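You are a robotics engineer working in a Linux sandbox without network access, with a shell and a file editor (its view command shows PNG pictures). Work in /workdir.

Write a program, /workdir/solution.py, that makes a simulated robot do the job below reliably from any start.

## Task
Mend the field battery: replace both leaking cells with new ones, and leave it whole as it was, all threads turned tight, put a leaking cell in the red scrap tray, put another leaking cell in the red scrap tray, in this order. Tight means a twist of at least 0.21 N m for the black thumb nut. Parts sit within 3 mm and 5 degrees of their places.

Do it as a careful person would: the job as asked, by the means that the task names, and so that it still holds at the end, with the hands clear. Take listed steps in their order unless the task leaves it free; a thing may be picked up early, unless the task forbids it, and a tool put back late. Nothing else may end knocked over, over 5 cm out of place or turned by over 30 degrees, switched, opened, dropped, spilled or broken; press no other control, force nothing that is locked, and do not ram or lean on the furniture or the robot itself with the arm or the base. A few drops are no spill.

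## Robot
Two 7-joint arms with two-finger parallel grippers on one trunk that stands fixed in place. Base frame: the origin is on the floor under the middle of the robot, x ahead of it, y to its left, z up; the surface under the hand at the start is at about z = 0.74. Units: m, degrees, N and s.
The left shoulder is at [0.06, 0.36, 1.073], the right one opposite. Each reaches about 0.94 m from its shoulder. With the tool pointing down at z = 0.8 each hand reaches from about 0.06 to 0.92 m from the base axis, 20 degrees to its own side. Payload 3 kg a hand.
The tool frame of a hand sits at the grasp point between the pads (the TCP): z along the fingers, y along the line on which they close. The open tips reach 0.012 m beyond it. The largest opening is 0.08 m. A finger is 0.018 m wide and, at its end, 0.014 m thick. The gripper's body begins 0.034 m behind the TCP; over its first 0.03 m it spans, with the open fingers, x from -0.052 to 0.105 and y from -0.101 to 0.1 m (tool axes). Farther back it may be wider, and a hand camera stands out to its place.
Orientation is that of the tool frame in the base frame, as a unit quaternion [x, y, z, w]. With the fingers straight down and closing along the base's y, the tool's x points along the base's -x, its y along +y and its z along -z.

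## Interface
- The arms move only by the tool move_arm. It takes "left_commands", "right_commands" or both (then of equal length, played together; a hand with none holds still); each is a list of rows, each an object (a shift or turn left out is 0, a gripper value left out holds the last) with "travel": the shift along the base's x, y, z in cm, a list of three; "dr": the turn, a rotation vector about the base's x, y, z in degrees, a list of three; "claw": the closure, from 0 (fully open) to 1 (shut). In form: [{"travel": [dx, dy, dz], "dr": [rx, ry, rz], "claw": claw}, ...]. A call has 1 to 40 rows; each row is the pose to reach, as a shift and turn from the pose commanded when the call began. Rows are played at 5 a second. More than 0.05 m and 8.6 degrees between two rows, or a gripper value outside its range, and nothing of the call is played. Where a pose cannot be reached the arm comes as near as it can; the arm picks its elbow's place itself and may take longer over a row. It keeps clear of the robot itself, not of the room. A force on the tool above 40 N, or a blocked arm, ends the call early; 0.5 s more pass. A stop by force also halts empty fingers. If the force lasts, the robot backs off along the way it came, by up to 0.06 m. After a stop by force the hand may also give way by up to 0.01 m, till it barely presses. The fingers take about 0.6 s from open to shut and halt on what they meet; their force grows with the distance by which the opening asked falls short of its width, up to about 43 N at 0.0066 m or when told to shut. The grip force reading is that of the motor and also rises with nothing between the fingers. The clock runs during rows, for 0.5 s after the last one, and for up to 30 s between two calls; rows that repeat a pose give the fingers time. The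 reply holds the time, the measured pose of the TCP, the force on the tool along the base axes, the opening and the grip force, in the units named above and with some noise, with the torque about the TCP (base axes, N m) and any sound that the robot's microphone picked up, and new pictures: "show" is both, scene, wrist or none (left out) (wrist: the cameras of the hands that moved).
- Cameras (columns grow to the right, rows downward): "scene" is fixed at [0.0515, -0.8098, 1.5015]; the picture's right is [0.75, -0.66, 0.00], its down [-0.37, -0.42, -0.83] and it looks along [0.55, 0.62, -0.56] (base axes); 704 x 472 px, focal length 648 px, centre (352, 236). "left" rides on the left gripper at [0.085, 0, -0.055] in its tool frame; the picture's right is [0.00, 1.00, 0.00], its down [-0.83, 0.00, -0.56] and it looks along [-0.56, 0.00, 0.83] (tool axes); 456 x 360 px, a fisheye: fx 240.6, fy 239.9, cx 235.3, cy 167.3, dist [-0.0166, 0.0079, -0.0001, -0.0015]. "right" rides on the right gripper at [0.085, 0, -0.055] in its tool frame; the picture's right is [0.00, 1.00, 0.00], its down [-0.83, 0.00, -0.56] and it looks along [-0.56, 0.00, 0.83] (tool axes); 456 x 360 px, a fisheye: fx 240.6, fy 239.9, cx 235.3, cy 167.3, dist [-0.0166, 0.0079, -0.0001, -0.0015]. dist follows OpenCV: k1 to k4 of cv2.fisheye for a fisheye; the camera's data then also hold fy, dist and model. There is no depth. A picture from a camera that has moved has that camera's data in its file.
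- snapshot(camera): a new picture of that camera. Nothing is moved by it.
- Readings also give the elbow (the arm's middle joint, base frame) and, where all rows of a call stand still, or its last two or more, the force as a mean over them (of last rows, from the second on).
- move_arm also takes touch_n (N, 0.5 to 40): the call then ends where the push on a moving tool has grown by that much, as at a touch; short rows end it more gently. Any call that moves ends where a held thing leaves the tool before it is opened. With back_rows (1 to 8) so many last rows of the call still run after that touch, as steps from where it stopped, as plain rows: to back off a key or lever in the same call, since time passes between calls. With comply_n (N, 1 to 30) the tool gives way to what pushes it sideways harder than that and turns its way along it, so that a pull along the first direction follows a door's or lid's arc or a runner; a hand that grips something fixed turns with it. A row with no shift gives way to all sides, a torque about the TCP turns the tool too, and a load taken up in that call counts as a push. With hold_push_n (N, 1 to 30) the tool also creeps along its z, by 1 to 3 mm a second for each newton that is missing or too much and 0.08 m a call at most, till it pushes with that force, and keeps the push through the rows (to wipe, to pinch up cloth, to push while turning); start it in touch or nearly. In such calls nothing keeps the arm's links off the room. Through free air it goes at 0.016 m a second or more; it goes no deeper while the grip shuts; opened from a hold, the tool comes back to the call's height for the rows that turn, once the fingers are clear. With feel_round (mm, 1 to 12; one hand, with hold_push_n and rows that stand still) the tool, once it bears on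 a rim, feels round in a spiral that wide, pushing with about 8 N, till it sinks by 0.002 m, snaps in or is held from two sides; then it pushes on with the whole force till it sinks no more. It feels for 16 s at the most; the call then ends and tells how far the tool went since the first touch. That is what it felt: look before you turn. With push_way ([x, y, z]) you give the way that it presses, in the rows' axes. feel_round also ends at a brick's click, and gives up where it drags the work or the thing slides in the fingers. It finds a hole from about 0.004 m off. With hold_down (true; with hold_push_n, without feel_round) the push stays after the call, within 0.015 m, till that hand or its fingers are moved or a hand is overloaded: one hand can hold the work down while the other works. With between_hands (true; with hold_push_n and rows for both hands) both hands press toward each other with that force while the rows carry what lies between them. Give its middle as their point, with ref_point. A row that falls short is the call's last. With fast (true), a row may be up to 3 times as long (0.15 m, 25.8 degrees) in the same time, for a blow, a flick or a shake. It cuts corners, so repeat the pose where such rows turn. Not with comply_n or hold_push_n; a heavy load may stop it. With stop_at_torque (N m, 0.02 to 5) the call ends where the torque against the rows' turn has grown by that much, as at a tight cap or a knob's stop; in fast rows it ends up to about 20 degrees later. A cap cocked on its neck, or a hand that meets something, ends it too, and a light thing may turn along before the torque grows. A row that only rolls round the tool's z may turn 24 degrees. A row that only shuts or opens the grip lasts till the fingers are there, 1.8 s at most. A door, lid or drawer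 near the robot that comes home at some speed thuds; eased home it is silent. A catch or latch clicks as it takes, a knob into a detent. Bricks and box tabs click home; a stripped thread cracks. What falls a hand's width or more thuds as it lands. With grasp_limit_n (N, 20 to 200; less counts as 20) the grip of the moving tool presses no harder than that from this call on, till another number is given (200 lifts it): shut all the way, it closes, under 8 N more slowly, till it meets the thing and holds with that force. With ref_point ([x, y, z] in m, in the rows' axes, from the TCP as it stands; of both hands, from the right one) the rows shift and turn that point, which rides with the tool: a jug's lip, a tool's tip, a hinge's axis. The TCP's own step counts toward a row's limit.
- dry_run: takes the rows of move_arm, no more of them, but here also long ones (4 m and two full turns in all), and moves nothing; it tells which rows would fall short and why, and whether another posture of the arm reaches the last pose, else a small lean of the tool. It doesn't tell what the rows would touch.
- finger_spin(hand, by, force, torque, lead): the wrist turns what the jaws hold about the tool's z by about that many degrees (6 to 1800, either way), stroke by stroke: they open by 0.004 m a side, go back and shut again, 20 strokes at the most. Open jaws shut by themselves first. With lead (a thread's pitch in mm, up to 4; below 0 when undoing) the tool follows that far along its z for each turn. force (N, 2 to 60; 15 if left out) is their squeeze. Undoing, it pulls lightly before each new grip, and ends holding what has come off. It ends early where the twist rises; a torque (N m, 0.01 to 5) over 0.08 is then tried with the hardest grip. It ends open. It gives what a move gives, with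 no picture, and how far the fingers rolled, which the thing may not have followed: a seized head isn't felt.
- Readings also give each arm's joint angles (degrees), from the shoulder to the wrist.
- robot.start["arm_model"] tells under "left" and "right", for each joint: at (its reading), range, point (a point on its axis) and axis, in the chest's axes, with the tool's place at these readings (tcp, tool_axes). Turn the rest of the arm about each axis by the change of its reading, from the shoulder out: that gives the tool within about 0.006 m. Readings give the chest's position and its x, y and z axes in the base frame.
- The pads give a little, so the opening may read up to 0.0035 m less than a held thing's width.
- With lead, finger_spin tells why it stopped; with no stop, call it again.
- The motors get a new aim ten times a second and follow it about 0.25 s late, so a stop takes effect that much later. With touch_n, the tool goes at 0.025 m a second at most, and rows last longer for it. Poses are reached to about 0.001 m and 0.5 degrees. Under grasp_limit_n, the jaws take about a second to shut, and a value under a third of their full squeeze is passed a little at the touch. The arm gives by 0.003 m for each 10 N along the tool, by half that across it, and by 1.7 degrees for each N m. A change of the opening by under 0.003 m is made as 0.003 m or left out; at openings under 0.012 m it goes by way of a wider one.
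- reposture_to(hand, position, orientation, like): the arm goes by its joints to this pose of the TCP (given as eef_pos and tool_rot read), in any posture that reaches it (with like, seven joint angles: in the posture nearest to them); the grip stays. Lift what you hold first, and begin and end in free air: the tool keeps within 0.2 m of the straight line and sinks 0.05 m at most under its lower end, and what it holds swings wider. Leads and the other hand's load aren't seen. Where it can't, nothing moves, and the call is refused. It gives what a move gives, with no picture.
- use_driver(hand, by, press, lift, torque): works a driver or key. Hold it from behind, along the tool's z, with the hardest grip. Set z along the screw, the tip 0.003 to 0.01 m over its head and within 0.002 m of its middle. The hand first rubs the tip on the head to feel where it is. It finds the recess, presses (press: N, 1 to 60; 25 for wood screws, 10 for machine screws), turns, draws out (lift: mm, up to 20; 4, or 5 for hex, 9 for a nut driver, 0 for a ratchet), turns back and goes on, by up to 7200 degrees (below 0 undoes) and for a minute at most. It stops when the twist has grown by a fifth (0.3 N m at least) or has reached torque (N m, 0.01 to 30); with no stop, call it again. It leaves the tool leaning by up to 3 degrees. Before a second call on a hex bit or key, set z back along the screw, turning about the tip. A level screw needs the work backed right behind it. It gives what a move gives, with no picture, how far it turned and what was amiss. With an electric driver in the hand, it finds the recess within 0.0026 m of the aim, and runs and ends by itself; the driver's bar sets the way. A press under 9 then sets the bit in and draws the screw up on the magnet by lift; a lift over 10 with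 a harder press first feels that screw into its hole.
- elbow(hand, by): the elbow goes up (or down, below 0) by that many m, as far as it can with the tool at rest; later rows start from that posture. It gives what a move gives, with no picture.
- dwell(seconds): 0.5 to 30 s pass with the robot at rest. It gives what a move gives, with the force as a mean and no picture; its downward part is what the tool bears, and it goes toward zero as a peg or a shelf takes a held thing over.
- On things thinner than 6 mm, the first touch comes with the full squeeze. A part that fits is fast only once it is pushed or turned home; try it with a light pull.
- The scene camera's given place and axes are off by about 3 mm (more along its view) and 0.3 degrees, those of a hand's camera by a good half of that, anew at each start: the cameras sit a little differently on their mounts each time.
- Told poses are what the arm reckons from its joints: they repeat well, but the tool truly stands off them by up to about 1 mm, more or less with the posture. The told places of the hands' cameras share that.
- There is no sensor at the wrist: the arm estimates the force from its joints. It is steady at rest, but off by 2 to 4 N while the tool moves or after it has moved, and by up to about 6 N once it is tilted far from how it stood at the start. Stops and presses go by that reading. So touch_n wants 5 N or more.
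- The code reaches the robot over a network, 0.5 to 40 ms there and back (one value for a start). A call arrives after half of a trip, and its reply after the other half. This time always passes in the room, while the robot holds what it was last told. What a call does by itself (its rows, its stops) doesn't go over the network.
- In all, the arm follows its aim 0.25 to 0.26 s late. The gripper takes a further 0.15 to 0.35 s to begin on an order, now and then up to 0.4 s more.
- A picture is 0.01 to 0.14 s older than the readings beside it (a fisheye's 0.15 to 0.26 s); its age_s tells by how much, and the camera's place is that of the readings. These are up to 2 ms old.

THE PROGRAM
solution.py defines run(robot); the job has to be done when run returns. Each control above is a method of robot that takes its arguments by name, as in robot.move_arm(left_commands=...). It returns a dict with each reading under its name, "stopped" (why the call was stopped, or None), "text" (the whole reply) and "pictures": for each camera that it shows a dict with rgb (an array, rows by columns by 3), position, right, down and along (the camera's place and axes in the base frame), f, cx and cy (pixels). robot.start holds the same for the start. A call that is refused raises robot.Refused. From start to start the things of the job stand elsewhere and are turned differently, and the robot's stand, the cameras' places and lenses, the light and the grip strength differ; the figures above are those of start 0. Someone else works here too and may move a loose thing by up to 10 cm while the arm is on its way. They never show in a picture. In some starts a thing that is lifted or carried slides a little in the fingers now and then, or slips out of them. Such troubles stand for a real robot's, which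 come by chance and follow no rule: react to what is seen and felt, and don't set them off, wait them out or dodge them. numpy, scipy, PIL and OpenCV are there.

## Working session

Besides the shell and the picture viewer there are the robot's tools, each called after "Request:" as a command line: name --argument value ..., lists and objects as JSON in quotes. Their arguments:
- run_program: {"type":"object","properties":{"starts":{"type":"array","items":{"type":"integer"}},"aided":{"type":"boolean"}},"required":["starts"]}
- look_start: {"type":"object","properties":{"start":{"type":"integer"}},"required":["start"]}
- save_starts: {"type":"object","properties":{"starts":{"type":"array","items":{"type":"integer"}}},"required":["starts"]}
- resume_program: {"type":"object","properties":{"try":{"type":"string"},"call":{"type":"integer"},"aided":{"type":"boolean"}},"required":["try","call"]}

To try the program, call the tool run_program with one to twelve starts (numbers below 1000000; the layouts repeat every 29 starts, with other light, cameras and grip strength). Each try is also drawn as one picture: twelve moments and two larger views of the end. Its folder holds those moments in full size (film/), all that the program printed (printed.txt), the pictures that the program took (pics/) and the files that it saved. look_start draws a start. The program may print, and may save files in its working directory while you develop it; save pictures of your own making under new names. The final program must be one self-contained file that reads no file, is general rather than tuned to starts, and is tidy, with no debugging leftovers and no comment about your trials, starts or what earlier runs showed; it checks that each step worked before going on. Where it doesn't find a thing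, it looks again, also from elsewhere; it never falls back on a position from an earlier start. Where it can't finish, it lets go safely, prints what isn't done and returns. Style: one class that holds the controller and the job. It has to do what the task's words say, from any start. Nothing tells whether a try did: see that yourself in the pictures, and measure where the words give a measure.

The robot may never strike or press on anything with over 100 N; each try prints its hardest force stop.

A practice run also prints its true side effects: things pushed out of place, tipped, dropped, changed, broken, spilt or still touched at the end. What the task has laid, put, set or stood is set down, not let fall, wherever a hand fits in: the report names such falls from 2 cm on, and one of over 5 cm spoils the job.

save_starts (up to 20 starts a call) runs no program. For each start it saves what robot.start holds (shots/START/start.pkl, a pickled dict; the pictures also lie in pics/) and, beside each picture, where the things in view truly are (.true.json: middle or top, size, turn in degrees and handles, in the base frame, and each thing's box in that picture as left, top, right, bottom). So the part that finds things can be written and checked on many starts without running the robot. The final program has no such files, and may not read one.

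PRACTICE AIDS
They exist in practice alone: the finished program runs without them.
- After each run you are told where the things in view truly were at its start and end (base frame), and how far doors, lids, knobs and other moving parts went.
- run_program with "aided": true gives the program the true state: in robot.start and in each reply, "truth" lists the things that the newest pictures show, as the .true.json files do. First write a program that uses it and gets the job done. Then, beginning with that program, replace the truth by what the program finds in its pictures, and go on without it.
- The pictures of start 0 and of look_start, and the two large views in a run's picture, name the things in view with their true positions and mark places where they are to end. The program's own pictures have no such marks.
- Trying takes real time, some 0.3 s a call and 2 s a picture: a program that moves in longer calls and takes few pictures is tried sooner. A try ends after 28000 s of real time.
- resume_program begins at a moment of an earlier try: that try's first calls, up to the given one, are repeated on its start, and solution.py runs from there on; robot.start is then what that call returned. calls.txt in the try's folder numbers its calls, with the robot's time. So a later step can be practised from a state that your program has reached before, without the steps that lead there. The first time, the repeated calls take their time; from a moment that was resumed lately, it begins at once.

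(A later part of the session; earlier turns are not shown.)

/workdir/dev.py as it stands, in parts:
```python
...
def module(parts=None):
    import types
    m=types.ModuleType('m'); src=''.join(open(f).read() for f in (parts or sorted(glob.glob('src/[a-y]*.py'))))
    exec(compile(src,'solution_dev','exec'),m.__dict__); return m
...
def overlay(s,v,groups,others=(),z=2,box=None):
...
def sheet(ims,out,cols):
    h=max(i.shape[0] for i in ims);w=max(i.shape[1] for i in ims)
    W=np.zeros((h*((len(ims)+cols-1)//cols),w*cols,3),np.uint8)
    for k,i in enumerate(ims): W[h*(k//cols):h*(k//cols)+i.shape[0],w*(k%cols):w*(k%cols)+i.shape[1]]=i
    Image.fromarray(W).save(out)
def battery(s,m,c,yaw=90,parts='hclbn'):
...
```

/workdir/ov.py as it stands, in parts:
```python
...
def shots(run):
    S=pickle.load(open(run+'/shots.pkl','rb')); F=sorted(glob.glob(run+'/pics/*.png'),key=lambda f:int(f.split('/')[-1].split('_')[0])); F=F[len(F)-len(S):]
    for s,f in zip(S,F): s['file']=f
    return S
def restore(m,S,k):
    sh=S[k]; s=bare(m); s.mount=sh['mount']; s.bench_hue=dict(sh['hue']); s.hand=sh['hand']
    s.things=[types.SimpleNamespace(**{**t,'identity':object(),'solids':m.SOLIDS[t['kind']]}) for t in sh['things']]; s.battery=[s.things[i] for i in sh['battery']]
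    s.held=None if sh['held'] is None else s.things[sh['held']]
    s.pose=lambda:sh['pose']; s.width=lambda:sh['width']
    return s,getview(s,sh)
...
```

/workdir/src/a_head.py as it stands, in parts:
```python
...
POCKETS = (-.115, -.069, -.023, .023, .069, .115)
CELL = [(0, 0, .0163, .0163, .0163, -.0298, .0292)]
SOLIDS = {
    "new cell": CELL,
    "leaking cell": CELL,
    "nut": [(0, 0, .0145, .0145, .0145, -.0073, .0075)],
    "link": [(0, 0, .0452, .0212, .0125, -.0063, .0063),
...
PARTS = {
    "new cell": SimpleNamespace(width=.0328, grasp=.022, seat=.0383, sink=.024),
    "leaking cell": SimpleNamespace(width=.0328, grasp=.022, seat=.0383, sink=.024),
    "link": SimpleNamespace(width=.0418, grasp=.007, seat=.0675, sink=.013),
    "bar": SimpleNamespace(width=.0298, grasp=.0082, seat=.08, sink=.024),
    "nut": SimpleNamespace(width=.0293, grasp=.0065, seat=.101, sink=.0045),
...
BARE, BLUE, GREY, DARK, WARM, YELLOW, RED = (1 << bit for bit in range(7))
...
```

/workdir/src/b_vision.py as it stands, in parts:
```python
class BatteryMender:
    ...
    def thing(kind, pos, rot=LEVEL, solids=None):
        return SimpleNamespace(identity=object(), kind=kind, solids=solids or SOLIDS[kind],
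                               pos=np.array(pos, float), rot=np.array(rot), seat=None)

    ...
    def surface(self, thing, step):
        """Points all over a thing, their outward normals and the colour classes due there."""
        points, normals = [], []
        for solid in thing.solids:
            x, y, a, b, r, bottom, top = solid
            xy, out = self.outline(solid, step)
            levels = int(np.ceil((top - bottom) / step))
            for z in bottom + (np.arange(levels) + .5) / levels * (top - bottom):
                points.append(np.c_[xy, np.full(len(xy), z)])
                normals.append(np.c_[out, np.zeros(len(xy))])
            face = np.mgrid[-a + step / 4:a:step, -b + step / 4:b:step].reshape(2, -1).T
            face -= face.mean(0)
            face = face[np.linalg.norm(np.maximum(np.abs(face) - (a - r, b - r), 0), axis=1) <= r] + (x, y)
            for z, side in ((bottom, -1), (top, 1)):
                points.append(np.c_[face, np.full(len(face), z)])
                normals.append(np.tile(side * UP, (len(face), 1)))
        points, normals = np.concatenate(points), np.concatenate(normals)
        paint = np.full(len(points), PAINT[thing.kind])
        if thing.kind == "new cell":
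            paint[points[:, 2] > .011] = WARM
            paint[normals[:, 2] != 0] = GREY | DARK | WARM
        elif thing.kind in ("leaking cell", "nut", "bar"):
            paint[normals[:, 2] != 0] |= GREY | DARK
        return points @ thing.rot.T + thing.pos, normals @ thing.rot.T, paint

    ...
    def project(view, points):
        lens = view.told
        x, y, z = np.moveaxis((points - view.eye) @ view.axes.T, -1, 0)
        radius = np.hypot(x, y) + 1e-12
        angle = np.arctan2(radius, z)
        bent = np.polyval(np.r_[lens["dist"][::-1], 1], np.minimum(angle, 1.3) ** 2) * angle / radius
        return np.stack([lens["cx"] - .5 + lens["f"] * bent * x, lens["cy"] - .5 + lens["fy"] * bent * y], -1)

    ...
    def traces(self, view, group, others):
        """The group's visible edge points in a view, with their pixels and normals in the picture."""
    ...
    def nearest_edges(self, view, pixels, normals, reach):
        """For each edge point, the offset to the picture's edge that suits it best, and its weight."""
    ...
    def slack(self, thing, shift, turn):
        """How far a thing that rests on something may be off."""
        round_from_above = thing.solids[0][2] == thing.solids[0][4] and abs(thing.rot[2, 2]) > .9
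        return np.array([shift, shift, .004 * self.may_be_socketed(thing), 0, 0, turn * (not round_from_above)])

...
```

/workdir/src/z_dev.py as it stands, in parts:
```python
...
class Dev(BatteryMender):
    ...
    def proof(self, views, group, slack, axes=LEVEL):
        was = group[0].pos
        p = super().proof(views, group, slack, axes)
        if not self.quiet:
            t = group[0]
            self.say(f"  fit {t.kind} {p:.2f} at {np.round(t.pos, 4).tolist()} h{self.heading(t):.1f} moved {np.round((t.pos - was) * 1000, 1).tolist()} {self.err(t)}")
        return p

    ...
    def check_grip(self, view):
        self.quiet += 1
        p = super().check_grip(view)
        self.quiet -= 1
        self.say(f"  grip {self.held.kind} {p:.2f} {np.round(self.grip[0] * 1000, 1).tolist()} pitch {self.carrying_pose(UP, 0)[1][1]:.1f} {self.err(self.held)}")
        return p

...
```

```bash
cd /workdir && grep -B9 -A1 "!! " runs/018_start8/log.txt | cut -c1-250 | grep -v "recover"
```

```text
258   move r t419.2 7r [-0.0, -0.0, -3.4]  {'touch_n': 6} -> [0.6859, -0.0226, 0.821] [90.0, 0.0, 0.0] F[1.1, -1.3, -2.7] T0.07 w0.0331 j7 -57.6 ["stopped in row 4 (right hand): the force on the tool changed by as much as was asked; the commanded pos
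259   move r t438.3 3r []  {'hold_push_n': 8, 'feel_round': 3} -> [0.682, -0.0259, 0.8013] [89.7, -0.1, 0.1] F[3.7, 1.6, 5.2] T0.15 w0.0331 j7 -57.2 ['the right tool went since the first touch: [-0.0041, -0.0036, -0.0001]']
260   look #50
260   grip new cell 0.69 [1.2, -0.1, 20.8] pitch 1.4 err [0.0, -3.0, 1.5] tilt 180
261   move r t440.0 1r [] 0.39  -> [0.6819, -0.0258, 0.8012] [89.7, -0.1, 0.1] F[2.5, 0.1, -0.9] T0.15 w0.049 j7 -57.1 
262   move r t440.9 2r [0.0, 0.0, 3.0]   -> [0.6808, -0.0282, 0.827] [89.7, 0.2, 0.5] F[1.8, 1.1, -1.3] T-0.02 w0.049 j7 -57.3 
263   look #51
263   fit holder 0.61 at [0.6835, -0.0003, 0.74] h89.8 moved [-1.9, -0.6, 0.0] 
263   fit new cell 0.10 at [0.6798, -0.0274, 0.7783] h29.2 moved [-0.1, 0.2, 0.0] err [-2.2, -3.4, 0.3] tilt 180
263 !! seat: the new cell is not in its place
--
279   move r t465.0 1r [] 0.2899999999999999  -> [0.6775, -0.0284, 0.8717] [88.9, 0.1, 0.2] F[1.2, 0.7, 0.1] T0.16 w0.0569 j7 -61.4 
280   look #56
280   fit holder 0.75 at [0.6828, -0.0013, 0.74] h89.8 moved [1.1, -0.1, 0.0] 
280   fit new cell 0.36 at [0.68, -0.0282, 0.7783] h29.1 moved [1.0, 0.2, 0.0] err [-2.0, -4.2, 0.3] tilt 180
281   move r t466.1 2r [0.25, 0.02, 0.0]   -> [0.6801, -0.0281, 0.8721] [88.9, -0.2, -0.2] F[1.9, 1.2, -0.4] T0.15 w0.0569 j7 -61.5 
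282   move r t468.4 9r [-0.01, -0.01, -4.38]  {'touch_n': 8} -> [0.6799, -0.0281, 0.8285] [89.4, -0.1, -0.1] F[0.5, 0.2, -1.9] T0.03 w0.0569 j7 -61.8 
283   look #57
283   fit holder 0.74 at [0.6831, -0.0015, 0.74] h89.8 moved [0.3, -0.2, 0.0] 
283   fit new cell 0.20 at [0.6815, -0.0278, 0.7783] h29.2 moved [1.2, 0.5, 0.0] err [-0.5, -3.8, 0.3] tilt 180
283 !! take: the new cell is not in its place
--
386   move r t603.5 18r [-0.02, 0.03, -8.98]  {'touch_n': 8} -> [0.4967, 0.0002, 0.7816] [90.3, 0.0, 0.0] F[1.6, 0.5, -1.0] T0.05 w0.0536 j7 -56.3 
387   look #88
387   fit bar 0.89 at [0.4965, -0.0007, 0.746] h90.2 moved [0.1, -0.4, 0.0] err [0.5, -0.7, 0.0] tilt 0
388   move r t605.5 6r [-0.02, -0.09, -2.74]  {'touch_n': 8} -> [0.4967, -0.0011, 0.7547] [90.3, 0.0, 0.0] F[1.0, -1.1, -1.6] T-0.05 w0.0536 j7 -56.7 
389   move r t607.1 1r [] 1.0 {'grasp_limit_n': 200} -> [0.4966, -0.0011, 0.7547] [90.2, 0.0, 0.0] F[0.7, -1.3, -1.5] T-0.05 w0.0299 j7 -56.7 
390   look #89
390   fit bar 0.71 at [0.4967, -0.0012, 0.7463] h90.2 moved [0.1, -0.5, 0.3] err [0.7, -1.2, 0.3] tilt 0
391   move r t609.1 6r [0.0, 0.0, 2.8]  {'touch_n': 25} -> [0.4966, -0.0013, 0.7827] [90.3, 0.0, 0.0] F[0.7, -0.2, -4.5] T-0.02 w0.0299 j7 -56.1 
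392   move r t610.2 4r [0.0, 0.0, 9.15]   -> [0.4957, -0.0013, 0.8616] [90.3, 0.4, -0.1] F[2.2, -0.2, -1.9] T-0.03 w0.0 j7 -54.6 ['stopped in row 3 (right hand): the held thing left the tool; the commanded pose is now the measured one']
392 !! take: the bar slipped out of the fingers
```

```bash
cd /workdir && awk '$1>=241 && $1<=259' runs/018_start8/log.txt | sed "s/\[\"stopped in.*/STOP/; s/\['stopped in.*/STOP/" | cut -c1-190; for r in 2 8 9; do echo "== $r"; grep "touch_n': 6" runs/018_start$r/log.txt | awk '{print $1,$3}' | tr '\n' ';'; echo; grep -v "^[0-9]*   " runs/018_start$r/log.txt | cut -c1-40 | tr '\n' ';' | cut -c1-1500; done
```

```text
241   move r t400.3 6r [-0.05, -0.02, -2.72]  {'touch_n': 8} -> [0.6302, -0.262, 0.7996] [60.0, 0.0, -0.3] F[1.4, 1.5, 0.4] T0.04 w0.0565 j7 -49.9 
242   move r t402.1 1r [] 1.0 {'grasp_limit_n': 200} -> [0.6302, -0.262, 0.7997] [60.0, 0.0, -0.3] F[1.1, 1.4, 0.5] T0.03 w0.0331 j7 -49.9 
243   look #45
243   fit new cell 0.79 at [0.6302, -0.2627, 0.7777] h0.0 moved [-0.2, -0.9, -0.2] err [-0.8, -2.7, 0.7] tilt 180
244   move r t403.8 6r [0.0, 0.0, 2.8]  {'touch_n': 25} -> [0.6299, -0.2622, 0.8276] [60.0, 0.0, -0.3] F[2.3, -0.8, -4.0] T0.04 w0.0331 j7 -49.9 
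245   move r t405.1 4r [0.0, 0.0, 8.36]   -> [0.6296, -0.2616, 0.9114] [60.0, 0.0, -0.3] F[2.6, -0.3, -2.4] T0.28 w0.0331 j7 -49.8 
245 seat  new cell [right] t405.1
246   move r t407.3 8r [5.57, 24.09, -0.02]   -> [0.6856, -0.0205, 0.9106] [89.5, 0.1, 0.2] F[1.0, -0.5, -3.4] T0.08 w0.0331 j7 -57.0 
247   look #46
247   grip new cell 0.60 [0.6, -0.1, 22.1] pitch 0.1 err [0.6, -2.2, 0.5] tilt 179
247   fit holder 0.88 at [0.6851, 0.0016, 0.74] h90.4 moved [-0.6, 0.0, 0.0] 
248   move r t408.6 2r [-0.05, -0.02, 0.08]   -> [0.6856, -0.0205, 0.9115] [90.5, -0.2, -0.2] F[0.8, 0.2, -2.2] T0.02 w0.0331 j7 -57.9 
249   move r t412.5 17r [-0.05, -0.02, -8.11]  {'touch_n': 8} -> [0.6852, -0.0213, 0.8307] [90.5, 0.2, 0.2] F[1.8, 0.8, -2.4] T0.14 w0.0331 j7 -58.2 
250   look #47
250   grip new cell 0.57 [0.9, -0.0, 22.0] pitch 0.1 err [0.1, -2.3, 0.7] tilt 179
250   fit holder 0.70 at [0.6854, 0.0005, 0.74] h90.5 moved [0.3, -1.0, 0.0] 
251   move r t413.6 1r [0.04, -0.02, -0.14]  {'touch_n': 8} -> [0.6852, -0.0215, 0.8289] [90.5, 0.2, 0.2] F[1.0, 0.6, -1.4] T0.15 w0.0331 j7 -58.2 
252   move r t415.0 7r [-0.0, -0.0, -3.4]  {'touch_n': 6} -> [0.686, -0.0219, 0.822] [90.5, 0.2, 0.2] F[1.8, -1.0, -2.8] T-0.06 w0.0331 j7 -58.2 STOP
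253   look #48
253   grip new cell 0.55 [1.0, 0.1, 21.6] pitch 0.1 err [0.8, -3.0, 1.4] tilt 179
254   move r t416.1 2r [-0.0, 0.0, 0.79]   -> [0.6854, -0.0215, 0.8292] [90.5, 0.2, 0.2] F[0.7, -0.9, -2.2] T0.08 w0.0331 j7 -58.2 
255   move r t416.8 1r [0.03, 0.01, 0.07]  {'touch_n': 8} -> [0.6851, -0.0213, 0.8301] [90.5, 0.3, -0.3] F[2.0, -0.6, -2.4] T0.08 w0.0331 j7 -57.7 
256   look #49
256   grip new cell 0.61 [1.2, -0.0, 21.6] pitch 0.1 err [0.3, -2.6, 1.5] tilt 179
256   fit holder 0.77 at [0.6855, 0.0003, 0.74] h90.3 moved [0.1, -0.3, 0.0] 
257   move r t417.9 1r [0.05, -0.02, -0.12]  {'touch_n': 8} -> [0.6865, -0.0217, 0.8281] [90.0, -0.1, -0.2] F[2.5, -0.4, -2.1] T0.04 w0.0331 j7 -57.7 
258   move r t419.2 7r [-0.0, -0.0, -3.4]  {'touch_n': 6} -> [0.6859, -0.0226, 0.821] [90.0, 0.0, 0.0] F[1.1, -1.3, -2.7] T0.07 w0.0331 j7 -57.6 STOP
259   move r t438.3 3r []  {'hold_push_n': 8, 'feel_round': 3} -> [0.682, -0.0259, 0.8013] [89.7, -0.1, 0.1] F[3.7, 1.6, 5.2] T0.15 w0.0331 j7 -57.2 ['the right tool went since the first tou
== 2
90 r;153 l;172 l;192 r;212 l;231 l;254 r;260 r;284 r;290 r;315 l;339 r;345 r;351 r;357 r;364 r;398 l;421 l;504 r;510 r;594 l;615 l;
13 search holder True [0.6351, -0.0002, ;13 search tray True [0.6632, 0.2929, 0.7;13 search new cell True [0.5898, -0.273,;13 search new cell True [0.6991, -0.2742;13 read_cells   [left] t17.0;15 calibrate   [left] t23.2;24 calibrate   [right] t39.1;32 take nut  [right] t50.6;39 unscrew nut  [right] t61.2;86 park  nut [right] t149.2;95 take nut  [left] t169.6;102 unscrew nut  [left] t179.4;149 park  nut [left] t266.8;156 take bar  [left] t279.3;168 park  bar [left] t294.5;177 take link  [right] t310.0;188 park  link [right] t324.4;197 take leaking cell  [left] t341.8;208 park  leaking cell [left] t357.2;215 take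 leaking cell  [left] t368.7;227 park  leaking cell [left] t384.0;236 take new cell  [right] t400.4;247 seat  new cell [right] t415.8;265 take new cell  [right] t436.2;277 seat  new cell [right] t451.1;297 take link  [left] t476.5;308 seat  link [left] t492.5;321 take bar  [right] t509.7;332 seat  bar [right] t526.0;359 !! seat: the bar does not go into it;359 recover bar bar [right] t564.9;360 park  bar [right] t565.9;380 take bar  [left] t592.5;391 seat  bar [left] t610.2;402 take nut  [left] t622.3;414 seat  nut [left] t639.2;425 tighten nut  [left] t650.1;486 take nut  [right] t756.7;497 seat  nut [right] t772.3;515 tighten nut  [right] t796.1;577 take leaking cell  [left] t902.5;588 scrap tray leaking cell [left] t916.;597 take leaking cell  [left] t927.9;609 scrap tray leaking cell [left] t943.;
== 8
90 r;153 l;172 l;191 l;210 l;229 l;252 r;258 r;315 r;321 r;344 r;350 r;375 l;425 r;431 r;454 r;460 r;545 l;551 l;634 l;655 l;
13 search holder True [0.6867, -0.002, 0;13 search tray True [0.5998, 0.3101, 0.7;13 search new cell True [0.7869, -0.232,;13 search new cell True [0.6325, -0.2638;13 read_cells   [left] t16.4;15 calibrate   [left] t22.6;24 calibrate   [right] t38.1;32 take nut  [right] t49.4;39 unscrew nut  [right] t59.8;86 park  nut [right] t151.4;95 take nut  [left] t172.4;102 unscrew nut  [left] t181.8;149 park  nut [left] t270.2;156 take bar  [left] t282.8;168 park  bar [left] t297.7;175 take link  [left] t308.2;187 park  link [left] t321.8;194 take leaking cell  [left] t334.1;206 park  leaking cell [left] t349.4;213 take leaking cell  [left] t360.6;225 park  leaking cell [left] t375.6;234 take new cell  [right] t390.4;245 seat  new cell [right] t405.1;263 !! seat: the new cell is not in its ;263 recover new cell  [right] t440.9;277 take new cell  [right] t460.2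;283 !! take: the new cell is not in its ;283 recover new cell  [right] t468.4;297 take new cell  [right] t487.7;308 seat  new cell [right] t503.0;325 take new cell  [right] t519.3;337 seat  new cell [right] t534.0;357 take link  [left] t560.7;368 seat  link [left] t576.4;381 take bar  [right] t594.1;392 !! take: the bar slipped out of the ;392 recover bar  [right] t610.2;405 search bar True [0.4949, -0.0007, 0.;406 take bar  [right] t632.6;417 seat  bar [right] t650.2;435 take nut  [right] t670.9;447 seat  nut [right] t687.2;465 tighten nut  [right] t709.2;527 take nut  [left] t814.3;538 seat  nut [left] t829.0;556 tighten nut  [
== 9
90 r;153 l;172 l;192 r;212 l;231 l;254 r;277 r;283 r;308 l;331 l;354 l;438 r;444 r;527 l;548 l;
13 search holder True [0.5842, 0.002, 0.;13 search tray True [0.7164, 0.2364, 0.7;13 search new cell True [0.7133, -0.3407;13 search new cell True [0.6891, -0.1904;13 read_cells   [left] t17.1;15 calibrate   [left] t23.4;24 calibrate   [right] t39.1;32 take nut  [right] t50.1;39 unscrew nut  [right] t60.8;86 park  nut [right] t147.9;95 take nut  [left] t168.1;102 unscrew nut  [left] t177.4;149 park  nut [left] t264.8;156 take bar  [left] t277.7;168 park  bar [left] t292.5;177 take link  [right] t307.8;188 park  link [right] t321.8;197 take leaking cell  [left] t339.2;208 park  leaking cell [left] t354.0;215 take leaking cell  [left] t365.6;227 park  leaking cell [left] t381.1;236 take new cell  [right] t395.7;247 seat  new cell [right] t409.9;258 take new cell  [right] t423.0;270 seat  new cell [right] t438.3;290 take link  [left] t464.5;301 seat  link [left] t480.6;312 take bar  [left] t492.8;324 seat  bar [left] t508.8;335 take nut  [left] t521.1;347 seat  nut [left] t537.8;358 tighten nut  [left] t548.3;420 take nut  [right] t657.3;431 seat  nut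 [right] t671.9;448 tighten nut  [right] t686.5;510 take leaking cell  [left] t793.7;521 scrap tray leaking cell [left] t807.;530 take leaking cell  [left] t819.9;542 scrap tray leaking cell [left] t834.;
```

```bash
cd /workdir && awk '$1>=234 && $1<=241' runs/018_start8/log.txt | grep -v move | cut -c1-190; python3 ov.py runs/018_start8 v/a.png 2 1.6 44 45 47 47r
```

```text
234 take new cell  [right] t390.4
237   look #43
240   look #44
```

View /workdir/v/a.png

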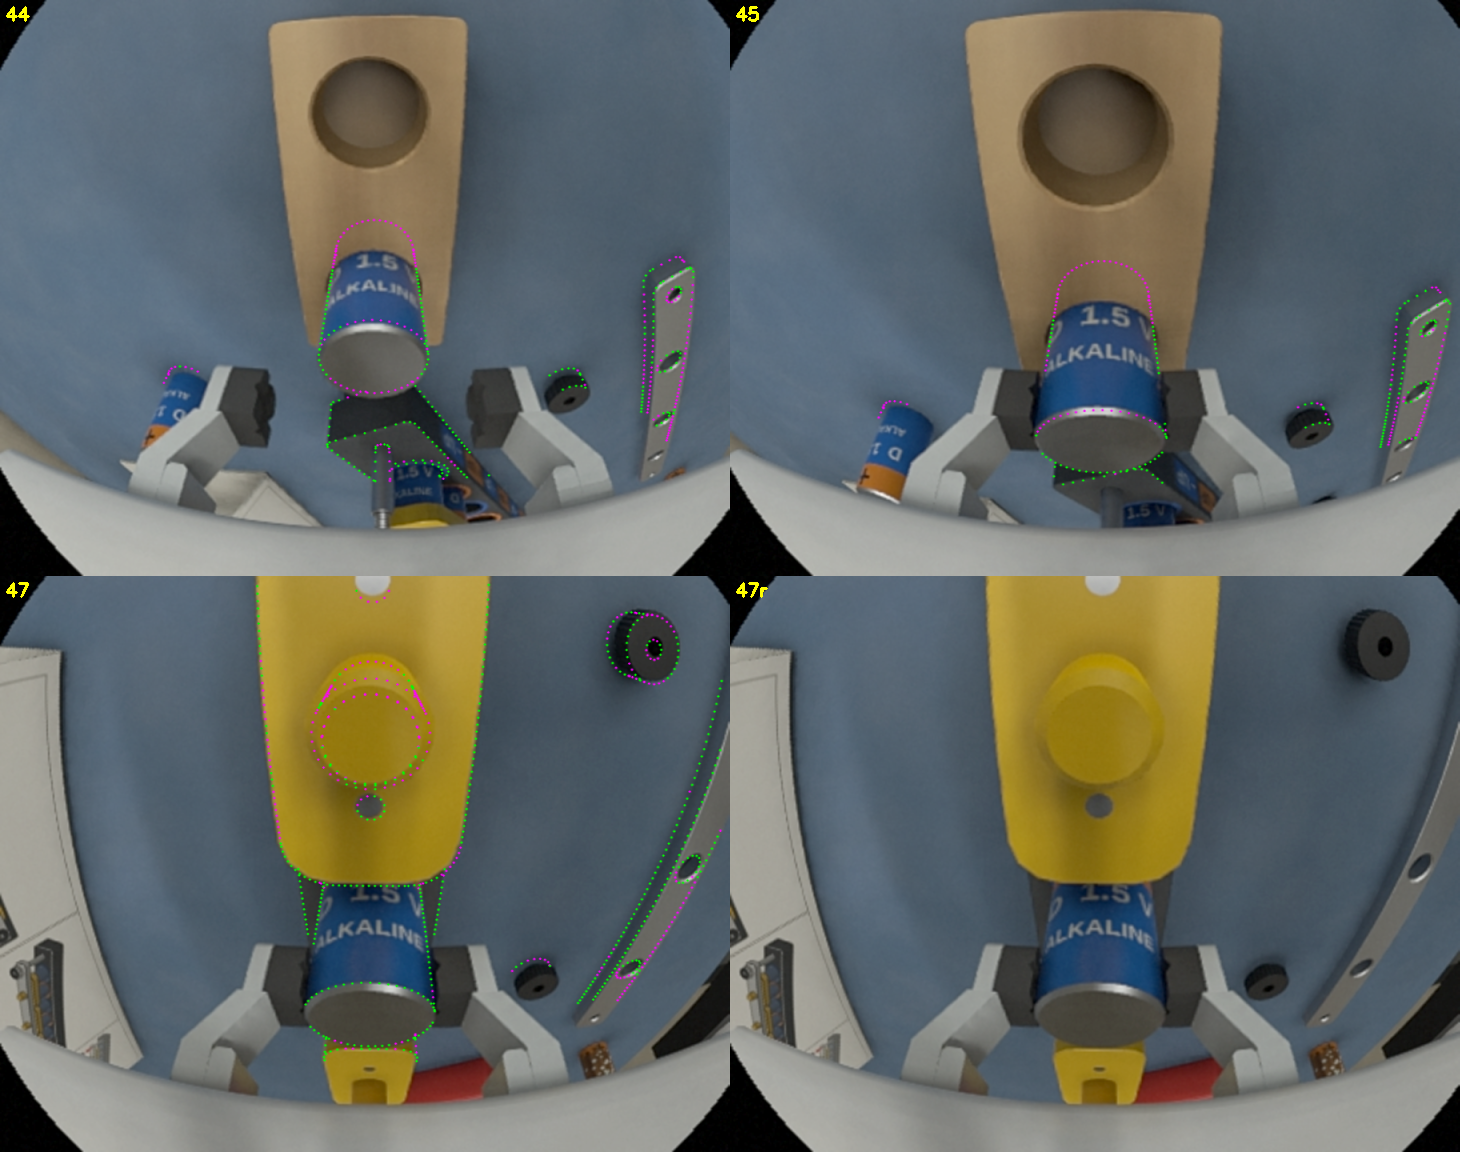

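```bash
cd /workdir && cat > t7.py <<'EOF'
# relative error held part vs battery, in tool axes, on the stored seating shots
from ov import *
import sys
NAMES = {"new cell": "blue dry cell", "leaking cell": "leaking cell", "nut": "black thumb nut", "link": "yellow cell link","bar": "clamp bar"}
def terr(t,truth):
    T=[x for x in truth or [] if x["name"]==NAMES.get(t.kind) and "centre" in x]
    if not T: return None
    c=t.pos+t.rot[:,2]*(.0115 if t.kind=="link" else 0)
    x=min(T,key=lambda x:np.linalg.norm(x["centre"]-c)); e=(c-x["centre"])*1000
    return e if np.linalg.norm(e)<9 else None
if __name__=='__main__':
  m=module(); R={}
  for run in sys.argv[1:]:
    S=shots(run)
    for k,sh in enumerate(S):
        if sh['held'] is None: continue
        t=sh['things'][sh['held']]; h=sh['things'][sh['battery'][0]]
        if t['seat'] is None: continue
        place=h['pos']+h['rot']@(t['seat'],0,m.PARTS[t['kind']].seat)
        if np.linalg.norm((place-t['pos'])[:2])>.06 or t['kind']=='leaking cell' or t['pos'][2]-place[2]<m.PARTS[t['kind']].sink+.002: continue
        s,v=restore(m,S,k); p=s.check_grip(v)
        q=s.proof([v],s.battery,s.slack(s.battery[0],.004,3))
        e=terr(s.held,sh['truth']); eb=[terr(b,sh['truth']) for b in s.battery[1:] if b.kind in('new cell','link')]; eb=[x for x in eb if x is not None]
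        if e is None or not eb: continue
        eb=np.mean(eb,0); tool=sh['pose'][1]
        key=(t['kind']+('+' if t['rot'][2,2]>0 else '-'),'low' if t['pos'][2]-place[2]<m.PARTS[t['kind']].sink+.012 else 'high')
        R.setdefault(key,[]).append((run[-8:],k,sh['hand'][0],p,q,e@tool,eb@tool))
  for key in sorted(R):
    print(key)
    for r in R[key]:
        if key[1]=='low': print('   %s #%d %s %.2f %.2f'%r[:5],np.round(r[5],1),np.round(r[6],1),'rel',np.round(r[5]-r[6],1))
    a=np.array([r[5]-r[6] for r in R[key]]); print('   mean',a.mean(0).round(1),'sd',a.std(0).round(1),'batt',np.mean([r[6] for r in R[key]],0).round(1))
EOF
python3 t7.py runs/018_start{2,8,9} runs/017_start{2,5,7}
```

```text
('bar+', 'high')
   mean [-0.9 -0.3 -0.3] sd [0.8 0.9 0.4] batt [ 0.6  0.2 -0.2]
('bar+', 'low')
   8_start2 #72 r 0.71 0.76 [ 1.   0.3 -1.1] [ 0.1  0.5 -0.2] rel [ 0.9 -0.2 -0.9]
   8_start2 #74 r 0.73 0.78 [ 0.7  0.3 -0.6] [ 0.7  0.3 -0.2] rel [ 0.1 -0.  -0.4]
   8_start2 #76 r 0.69 0.75 [ 0.7  0.  -1. ] [ 0.1  0.2 -0.2] rel [ 0.6 -0.2 -0.9]
   8_start2 #78 r 0.69 0.77 [ 0.8  0.2 -0.3] [ 0.6 -0.1 -0.2] rel [ 0.2  0.3 -0.2]
   8_start2 #90 l 0.82 0.66 [ 0.2  0.1 -0.2] [ 0.2 -0.8 -0.2] rel [ 0.  1. -0.]
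   8_start8 #98 r 0.61 0.67 [ 1.5  0.2 -1. ] [-0.  -0.4 -0.2] rel [ 1.6  0.6 -0.8]
   8_start8 #100 r 0.62 0.77 [ 1.2 -0.7 -1.7] [ 0.2  0.5 -0.2] rel [ 1.  -1.1 -1.5]
   8_start9 #70 l 0.86 0.77 [-1.6  1.3  0.3] [-1.   0.5 -0.2] rel [-0.6  0.8  0.5]
   mean [ 0.5  0.1 -0.5] sd [0.6 0.6 0.6] batt [ 0.1  0.1 -0.2]
('link+', 'high')
   mean [-0.8  0.7  0.5] sd [0.6 0.5 0.2] batt [-0.5 -0.2 -0.2]
('link+', 'low')
   8_start2 #65 l 0.77 0.72 [-0.8 -0.5  0.2] [-0.8 -1.  -0.2] rel [-0.   0.5  0.5]
   8_start8 #84 l 0.73 0.72 [-0.5  0.5  0.9] [-0.3  0.1 -0.2] rel [-0.2  0.4  1.2]
   8_start9 #63 l 0.76 0.77 [-1.4  0.7  0.6] [-1.3  1.1 -0.2] rel [-0.1 -0.4  0.8]
   7_start5 #82 r 0.79 0.83 [-1.5 -0.3  1.2] [-0.4 -0.3 -0.2] rel [-1.1 -0.   1.4]
   mean [-0.4  0.1  1. ] sd [0.4 0.4 0.4] batt [-0.7 -0.  -0.2]
('new cell+', 'high')
   mean [ 1.6 -0.2  0.1] sd [0.9 0.5 0.2] batt [ 0.2  0.1 -0.2]
('new cell+', 'low')
   8_start2 #56 r 0.60 0.85 [ 2.4  0.2 -0.5] [-0.1  0.5 -0.2] rel [ 2.5 -0.3 -0.3]
   8_start2 #58 r 0.64 0.85 [ 2.6  0.4 -0.2] [ 0.1  0.5 -0.2] rel [ 2.5 -0.1  0. ]
   8_start8 #75 r 0.61 0.82 [ 2.7 -0.2 -0.7] [ 0.4 -0.2 -0.2] rel [ 2.3 -0.  -0.5]
   8_start8 #77 r 0.57 0.82 [ 3.3 -0.3 -0.2] [ 0.6 -0.2 -0.2] rel [ 2.7 -0.1  0. ]
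   8_start9 #54 r 0.68 0.86 [2.  0.4 0.2] [ 0.3 -0.2 -0.2] rel [1.7 0.6 0.4]
   8_start9 #56 r 0.57 0.84 [ 1.6 -0.1 -0.8] [ 0.2 -0.2 -0.2] rel [ 1.4  0.1 -0.6]
   7_start5 #76 r 0.64 0.89 [ 1.1  0.4 -0.1] [-0.  -0.1 -0.2] rel [1.1 0.5 0.1]
   mean [ 2.   0.1 -0.1] sd [0.6 0.3 0.3] batt [ 0.2  0.  -0.2]
('new cell-', 'high')
   mean [ 1.1 -0.4 -0.5] sd [0.8 0.4 0.4] batt [ 0.1  0.3 -0.2]
('new cell-', 'low')
   8_start2 #47 r 0.60 0.78 [ 2.3  0.8 -0.8] [ 0.2  0.3 -0.2] rel [ 2.   0.5 -0.6]
   8_start2 #49 r 0.56 0.68 [ 2.1  0.9 -0.9] [-0.2  0.4 -0.2] rel [ 2.3  0.4 -0.7]
   8_start8 #47 r 0.57 0.70 [ 2.3 -0.1 -0.7] [ 0.5  0.1 -0.2] rel [ 1.8 -0.2 -0.5]
   8_start8 #49 r 0.61 0.77 [ 2.6 -0.3 -1.5] [ 0.8  0.  -0.2] rel [ 1.9 -0.3 -1.3]
   8_start8 #66 r 0.45 0.68 [ 0.9 -0.2 -1.4] [ 0.5  0.  -0.2] rel [ 0.4 -0.2 -1.2]
   8_start8 #68 r 0.59 0.73 [ 1.5  0.2 -1.2] [ 0.5  0.1 -0.2] rel [ 1.1  0.1 -1. ]
   8_start9 #47 r 0.60 0.63 [ 2.  -0.6 -1.4] [ 0.3  0.  -0.2] rel [ 1.8 -0.7 -1.2]
   7_start2 #47 r 0.62 0.79 [ 2.5  0.3 -1.4] [ 0.3 -0.  -0.2] rel [ 2.2  0.3 -1.2]
   7_start2 #63 r 0.65 0.59 [ 1.9  0.4 -1. ] [ 0.7  0.1 -0.2] rel [ 1.2  0.4 -0.8]
   7_start2 #79 r 0.61 0.65 [ 0.6 -0.2 -0.4] [-0.2  0.6 -0.2] rel [ 0.8 -0.8 -0.2]
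   7_start5 #54 r 0.71 0.78 [ 2.  -0.1 -1.6] [ 0.6  0.2 -0.2] rel [ 1.3 -0.3 -1.5]
   7_start5 #70 r 0.66 0.72 [ 0.2 -0.6 -1.3] [ 0.  -0.5 -0.2] rel [ 0.2 -0.2 -1.1]
   7_start7 #47 r 0.62 0.66 [-0.7  1.2 -0.5] [-1.8  0.7 -0.2] rel [ 1.1  0.5 -0.3]
   mean [ 1.4 -0.  -0.9] sd [0.6 0.4 0.4] batt [ 0.2  0.2 -0.2]
('nut+', 'high')
   mean [-0.6 -0.8  0.5] sd [0.5 1.  0.3] batt [-0.1  0.9 -0.2]
('nut+', 'low')
   8_start2 #97 l 0.53 0.80 [-1.   0.3 -0.2] [-0.6 -0.2 -0.2] rel [-0.4  0.5  0. ]
   8_start2 #104 r 0.66 0.71 [-0.3  0.5 -0.2] [ 0.8  0.3 -0.1] rel [-1.   0.2 -0.1]
   8_start2 #106 r 0.73 0.65 [-1.1  0.6 -0.1] [ 0.6  0.7 -0.1] rel [-1.7 -0.   0. ]
   8_start8 #107 r 0.68 0.76 [-1.1 -0.4  0.2] [ 1.3  1.8 -0.2] rel [-2.4 -2.3  0.4]
   8_start8 #109 r 0.60 0.72 [-0.9  0.1  0.5] [ 0.9  1.1 -0.2] rel [-1.9 -1.1  0.7]
   8_start8 #116 l 0.63 0.80 [-0.3  0.4  0.6] [-0.6 -0.1 -0.2] rel [0.4 0.5 0.8]
   8_start8 #118 l 0.58 0.76 [-0.5  0.6  0.1] [-0.1 -0.3 -0.2] rel [-0.4  0.9  0.3]
   8_start9 #77 l 0.53 0.83 [-0.7  0.7 -0.3] [-0.8  0.9 -0.2] rel [ 0.  -0.3 -0.1]
   8_start9 #84 r 0.69 0.67 [-0.8  0.1  0.5] [ 0.5  3.  -0.2] rel [-1.3 -2.8  0.7]
   8_start9 #86 r 0.72 0.72 [-1.3  0.1  0.2] [-0.3  1.2 -0.2] rel [-1.  -1.1  0.4]
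   mean [-1.  -0.5  0.3] sd [0.8 1.2 0.3] batt [ 0.2  0.8 -0.2]
```

```bash
cd /workdir && cat > crop.py <<'EOF'
# python3 crop.py out.png zoom cols  run:shot:x0:y0:x1:y1[:o] ...   (o = overlay)
from ov import *
m=module(); ims=[]; z=int(sys.argv[2])
for a in sys.argv[4:]:
    p=a.split(':'); S=shots('runs/'+p[0]); s,v=restore(m,S,int(p[1])); box=list(map(int,p[2:6]))
    if len(p)>6 and p[6]=='g': s.check_grip(v)
    ims.append(overlay(s,v,[[t] for t in s.things if np.linalg.norm(t.pos-v.eye)<.45] if len(p)>6 else [],z=z,box=box))
sheet(ims,sys.argv[1],int(sys.argv[3]))
EOF
python3 crop.py v/a.png 5 2 018_start8:46:170:165:300:310 018_start8:46:170:165:300:310:g 018_start8:74:170:165:300:310 018_start8:74:170:165:300:310:g
```

```text
(no output)
```

View /workdir/v/a.png

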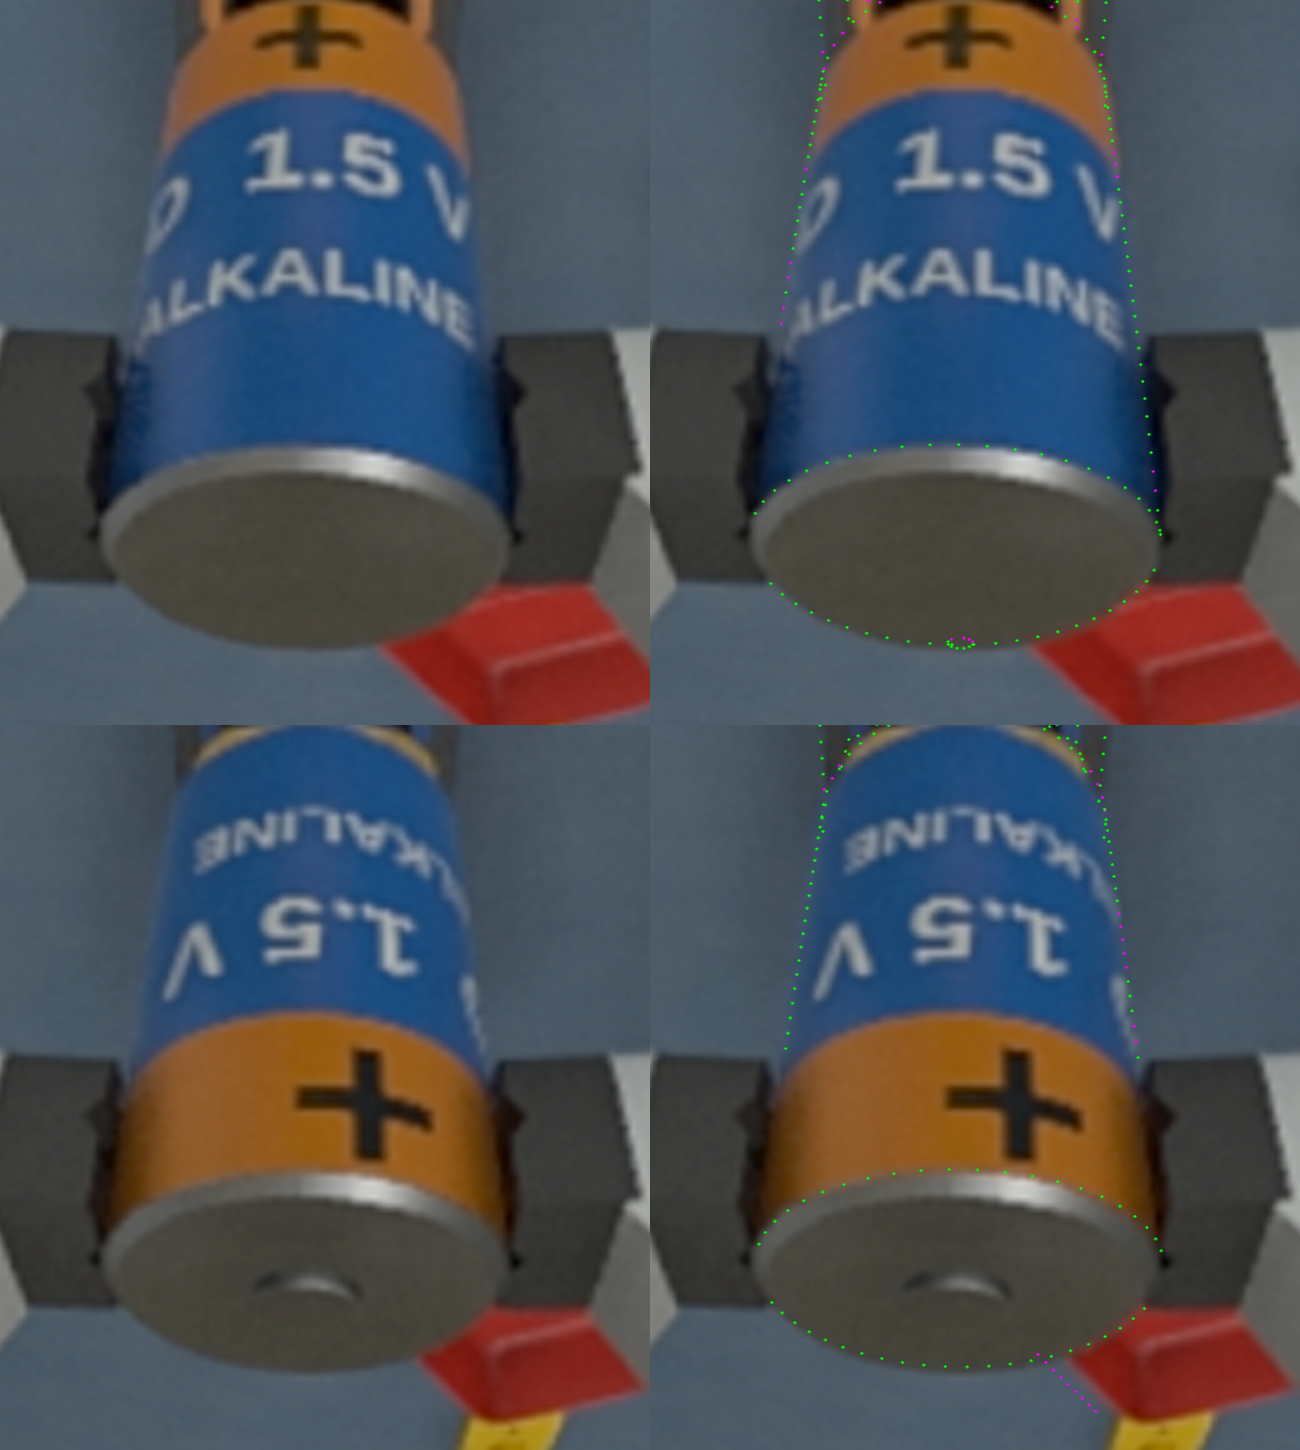

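```bash
cd /workdir && cat > t8.py <<'EOF'
# fit the cell's dimensions on stored shots: per-shot pose has a prior from the truth
from t7 import *
m=module(); D=[]
for run in sys.argv[1:]:
    S=shots(run)
    for k,sh in enumerate(S):
        for i,t in enumerate(sh['things']):
            if t['kind']!='new cell' or i in sh['battery'] or np.linalg.norm(t['pos']-sh['pose'][0])>.06: continue
            s,v=restore(m,S,k); c=s.things[i]; e=terr(c,sh['truth'])
            if e is None: continue
            c.pos=c.pos-e/1000; c.rot=m.LEVEL if c.rot[2,2]>0 else m.FLIPPED
            o=[x for x in s.things if x is not c]
            if c is not s.held and abs(c.pos[2]-.7765)<.002: o.append(s.thing("socket",(*c.pos[:2],m.BENCH),solids=[(0,0,.03,.03,.03,0,.031)]))
            D.append((s,v,c,o,c.pos.copy()))
print(len(D))
P=dict(r=.0165,z0=-.0293,zb=.011,z1=.0283,rc=.0155,c0=-.0305,c1=.0295)
def solids(P): return [(0,0,P['r'],P['r'],P['r'],P['z0'],P['z1']),(0,0,P['r'],P['r'],P['r'],P['z0'],P['zb']),(0,0,P['rc'],P['rc'],P['rc'],P['c0'],P['c1'])]
names=list(P)
for it,reach in enumerate((4,3,2,2,1.5,1.5,1.5)):
    H=np.zeros((len(P),)*2); g=np.zeros(len(P)); back=[]
    for s,v,c,o,p0 in D:
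        c.solids=solids(P); pts,px,n=s.traces(v,[c],o); gap,w=s.nearest_edges(v,px,n,reach)
        slope=np.stack([((s.project(v,pts+1e-5*e)-px)*n).sum(1)/1e-5 for e in np.eye(3)],1)
        L=(pts-c.pos)@c.rot; rad=np.hypot(L[:,0],L[:,1]); out=np.c_[L[:,:2]/rad[:,None],0*rad]@c.rot.T; ax=slope@c.rot[:,2]; ro=(slope*out).sum(1)
        cap=rad<(P['r']+P['rc'])/2
        J=np.c_[ro*~cap,*[ax*~cap*(abs(L[:,2]-P[k])<1e-6) for k in('z0','zb','z1')],ro*cap,ax*cap*(abs(L[:,2]-P['c0'])<1e-6),ax*cap*(abs(L[:,2]-P['c1'])<1e-6)]
        w=w/(1+(gap/1.)**2)**2
        A=slope.T*w@slope+np.eye(3)/np.array([.0007,.0007,.0004])**2; b=slope.T*w@gap+(p0-c.pos)/np.array([.0007,.0007,.0004])**2; B=slope.T*w@J; Ai=np.linalg.inv(A)
        H+=J.T*w@J-B.T@Ai@B; g+=J.T*w@gap-B.T@Ai@b; back.append((Ai,b,B))
    d=np.linalg.solve(H+np.eye(len(P))*1e6,g)
    for k,x in zip(names,d): P[k]+=x
    for (s,v,c,o,p0),(Ai,b,B) in zip(D,back): c.pos=c.pos+Ai@(b-B@d)
    print({k:round(x*1000,2) for k,x in P.items()})
for sg in(1,-1):
  for held in(True,False):
    E=np.array([(c.pos-p0)@v.tool*1000 for s,v,c,o,p0 in D if c.rot[2,2]*sg>0 and (c is s.held)==held]); print(sg,held,len(E),E.mean(0).round(2),E.std(0).round(2))
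EOF
python3 t8.py runs/018_start{2,8,9} runs/017_start{2,5,7}
```

```text
69
{'r': np.float64(16.58), 'z0': np.float64(-29.51), 'zb': np.float64(11.44), 'z1': np.float64(28.12), 'rc': np.float64(15.52), 'c0': np.float64(-30.72), 'c1': np.float64(29.34)}
{'r': np.float64(16.65), 'z0': np.float64(-29.62), 'zb': np.float64(11.63), 'z1': np.float64(28.01), 'rc': np.float64(15.46), 'c0': np.float64(-30.88), 'c1': np.float64(29.27)}
{'r': np.float64(16.7), 'z0': np.float64(-29.66), 'zb': np.float64(11.71), 'z1': np.float64(27.92), 'rc': np.float64(15.39), 'c0': np.float64(-30.99), 'c1': np.float64(29.23)}
{'r': np.float64(16.75), 'z0': np.float64(-29.66), 'zb': np.float64(11.76), 'z1': np.float64(27.85), 'rc': np.float64(15.34), 'c0': np.float64(-31.03), 'c1': np.float64(29.19)}
{'r': np.float64(16.78), 'z0': np.float64(-29.65), 'zb': np.float64(11.79), 'z1': np.float64(27.79), 'rc': np.float64(15.31), 'c0': np.float64(-31.03), 'c1': np.float64(29.17)}
{'r': np.float64(16.79), 'z0': np.float64(-29.63), 'zb': np.float64(11.8), 'z1': np.float64(27.73), 'rc': np.float64(15.29), 'c0': np.float64(-31.02), 'c1': np.float64(29.14)}
{'r': np.float64(16.81), 'z0': np.float64(-29.62), 'zb': np.float64(11.81), 'z1': np.float64(27.7), 'rc': np.float64(15.27), 'c0': np.float64(-30.99), 'c1': np.float64(29.11)}
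1 True 17 [-0.31 -0.04 -0.24] [0.59 0.28 0.36]
1 False 8 [-0.9   0.19  0.11] [0.31 0.32 0.34]
-1 True 30 [-0.18 -0.1  -0.05] [0.51 0.42 0.35]
-1 False 14 [-0.19 -0.04 -0.14] [0.58 0.62 0.3 ]
```

```bash
cd /workdir && python3 - <<'EOF'
p='src/a_head.py'; s=open(p).read()
s=s.replace('''CELL = [(0, 0, .0163, .0163, .0163, -.0298, .0292)]
SOLIDS = {
    "new cell": CELL,
    "leaking cell": CELL,
''','''BAND = 0.0117           # where a new cell's orange band begins
CAN = (0, 0, .0154, .0154, .0154, -.031, .0292)
SOLIDS = {
    "new cell": [(0, 0, .0167, .0167, .0167, *ends) for ends in ((-.0296, BAND), (BAND, .0279))] + [CAN],
    "leaking cell": [(0, 0, .0167, .0167, .0167, -.0296, .0279), CAN],
''')
open(p,'w').write(s)
p='src/b_vision.py'; s=open(p).read()
s=s.replace("paint[points[:, 2] > .011] = WARM","paint[points[:, 2] > BAND] = WARM")
open(p,'w').write(s)
EOF
python3 t7.py runs/018_start{2,8,9} runs/017_start{2,5,7} | grep -A16 "cell" | grep -v "^   [78]_start"; python3 ov.py runs/018_start9 v/a.png 2 1.5 84 86 77 87
```

```text
('new cell+', 'high')
   mean [ 0.3 -0.3 -0.5] sd [0.7 0.5 0.3] batt [ 0.1  0.1 -0.2]
('new cell+', 'low')
   mean [ 1.5  0.1 -1.2] sd [0.5 0.3 0.4] batt [-0.3  0.  -0.2]
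('new cell-', 'high')
   mean [ 0.3 -0.4 -0.1] sd [0.7 0.3 0.5] batt [ 0.1  0.3 -0.2]
('new cell-', 'low')
   mean [ 0.7 -0.  -0.8] sd [0.5 0.4 0.4] batt [ 0.2  0.2 -0.2]
('nut+', 'high')
   mean [-0.6 -0.8  0.5] sd [0.5 1.  0.3] batt [-0.1  0.9 -0.2]
```

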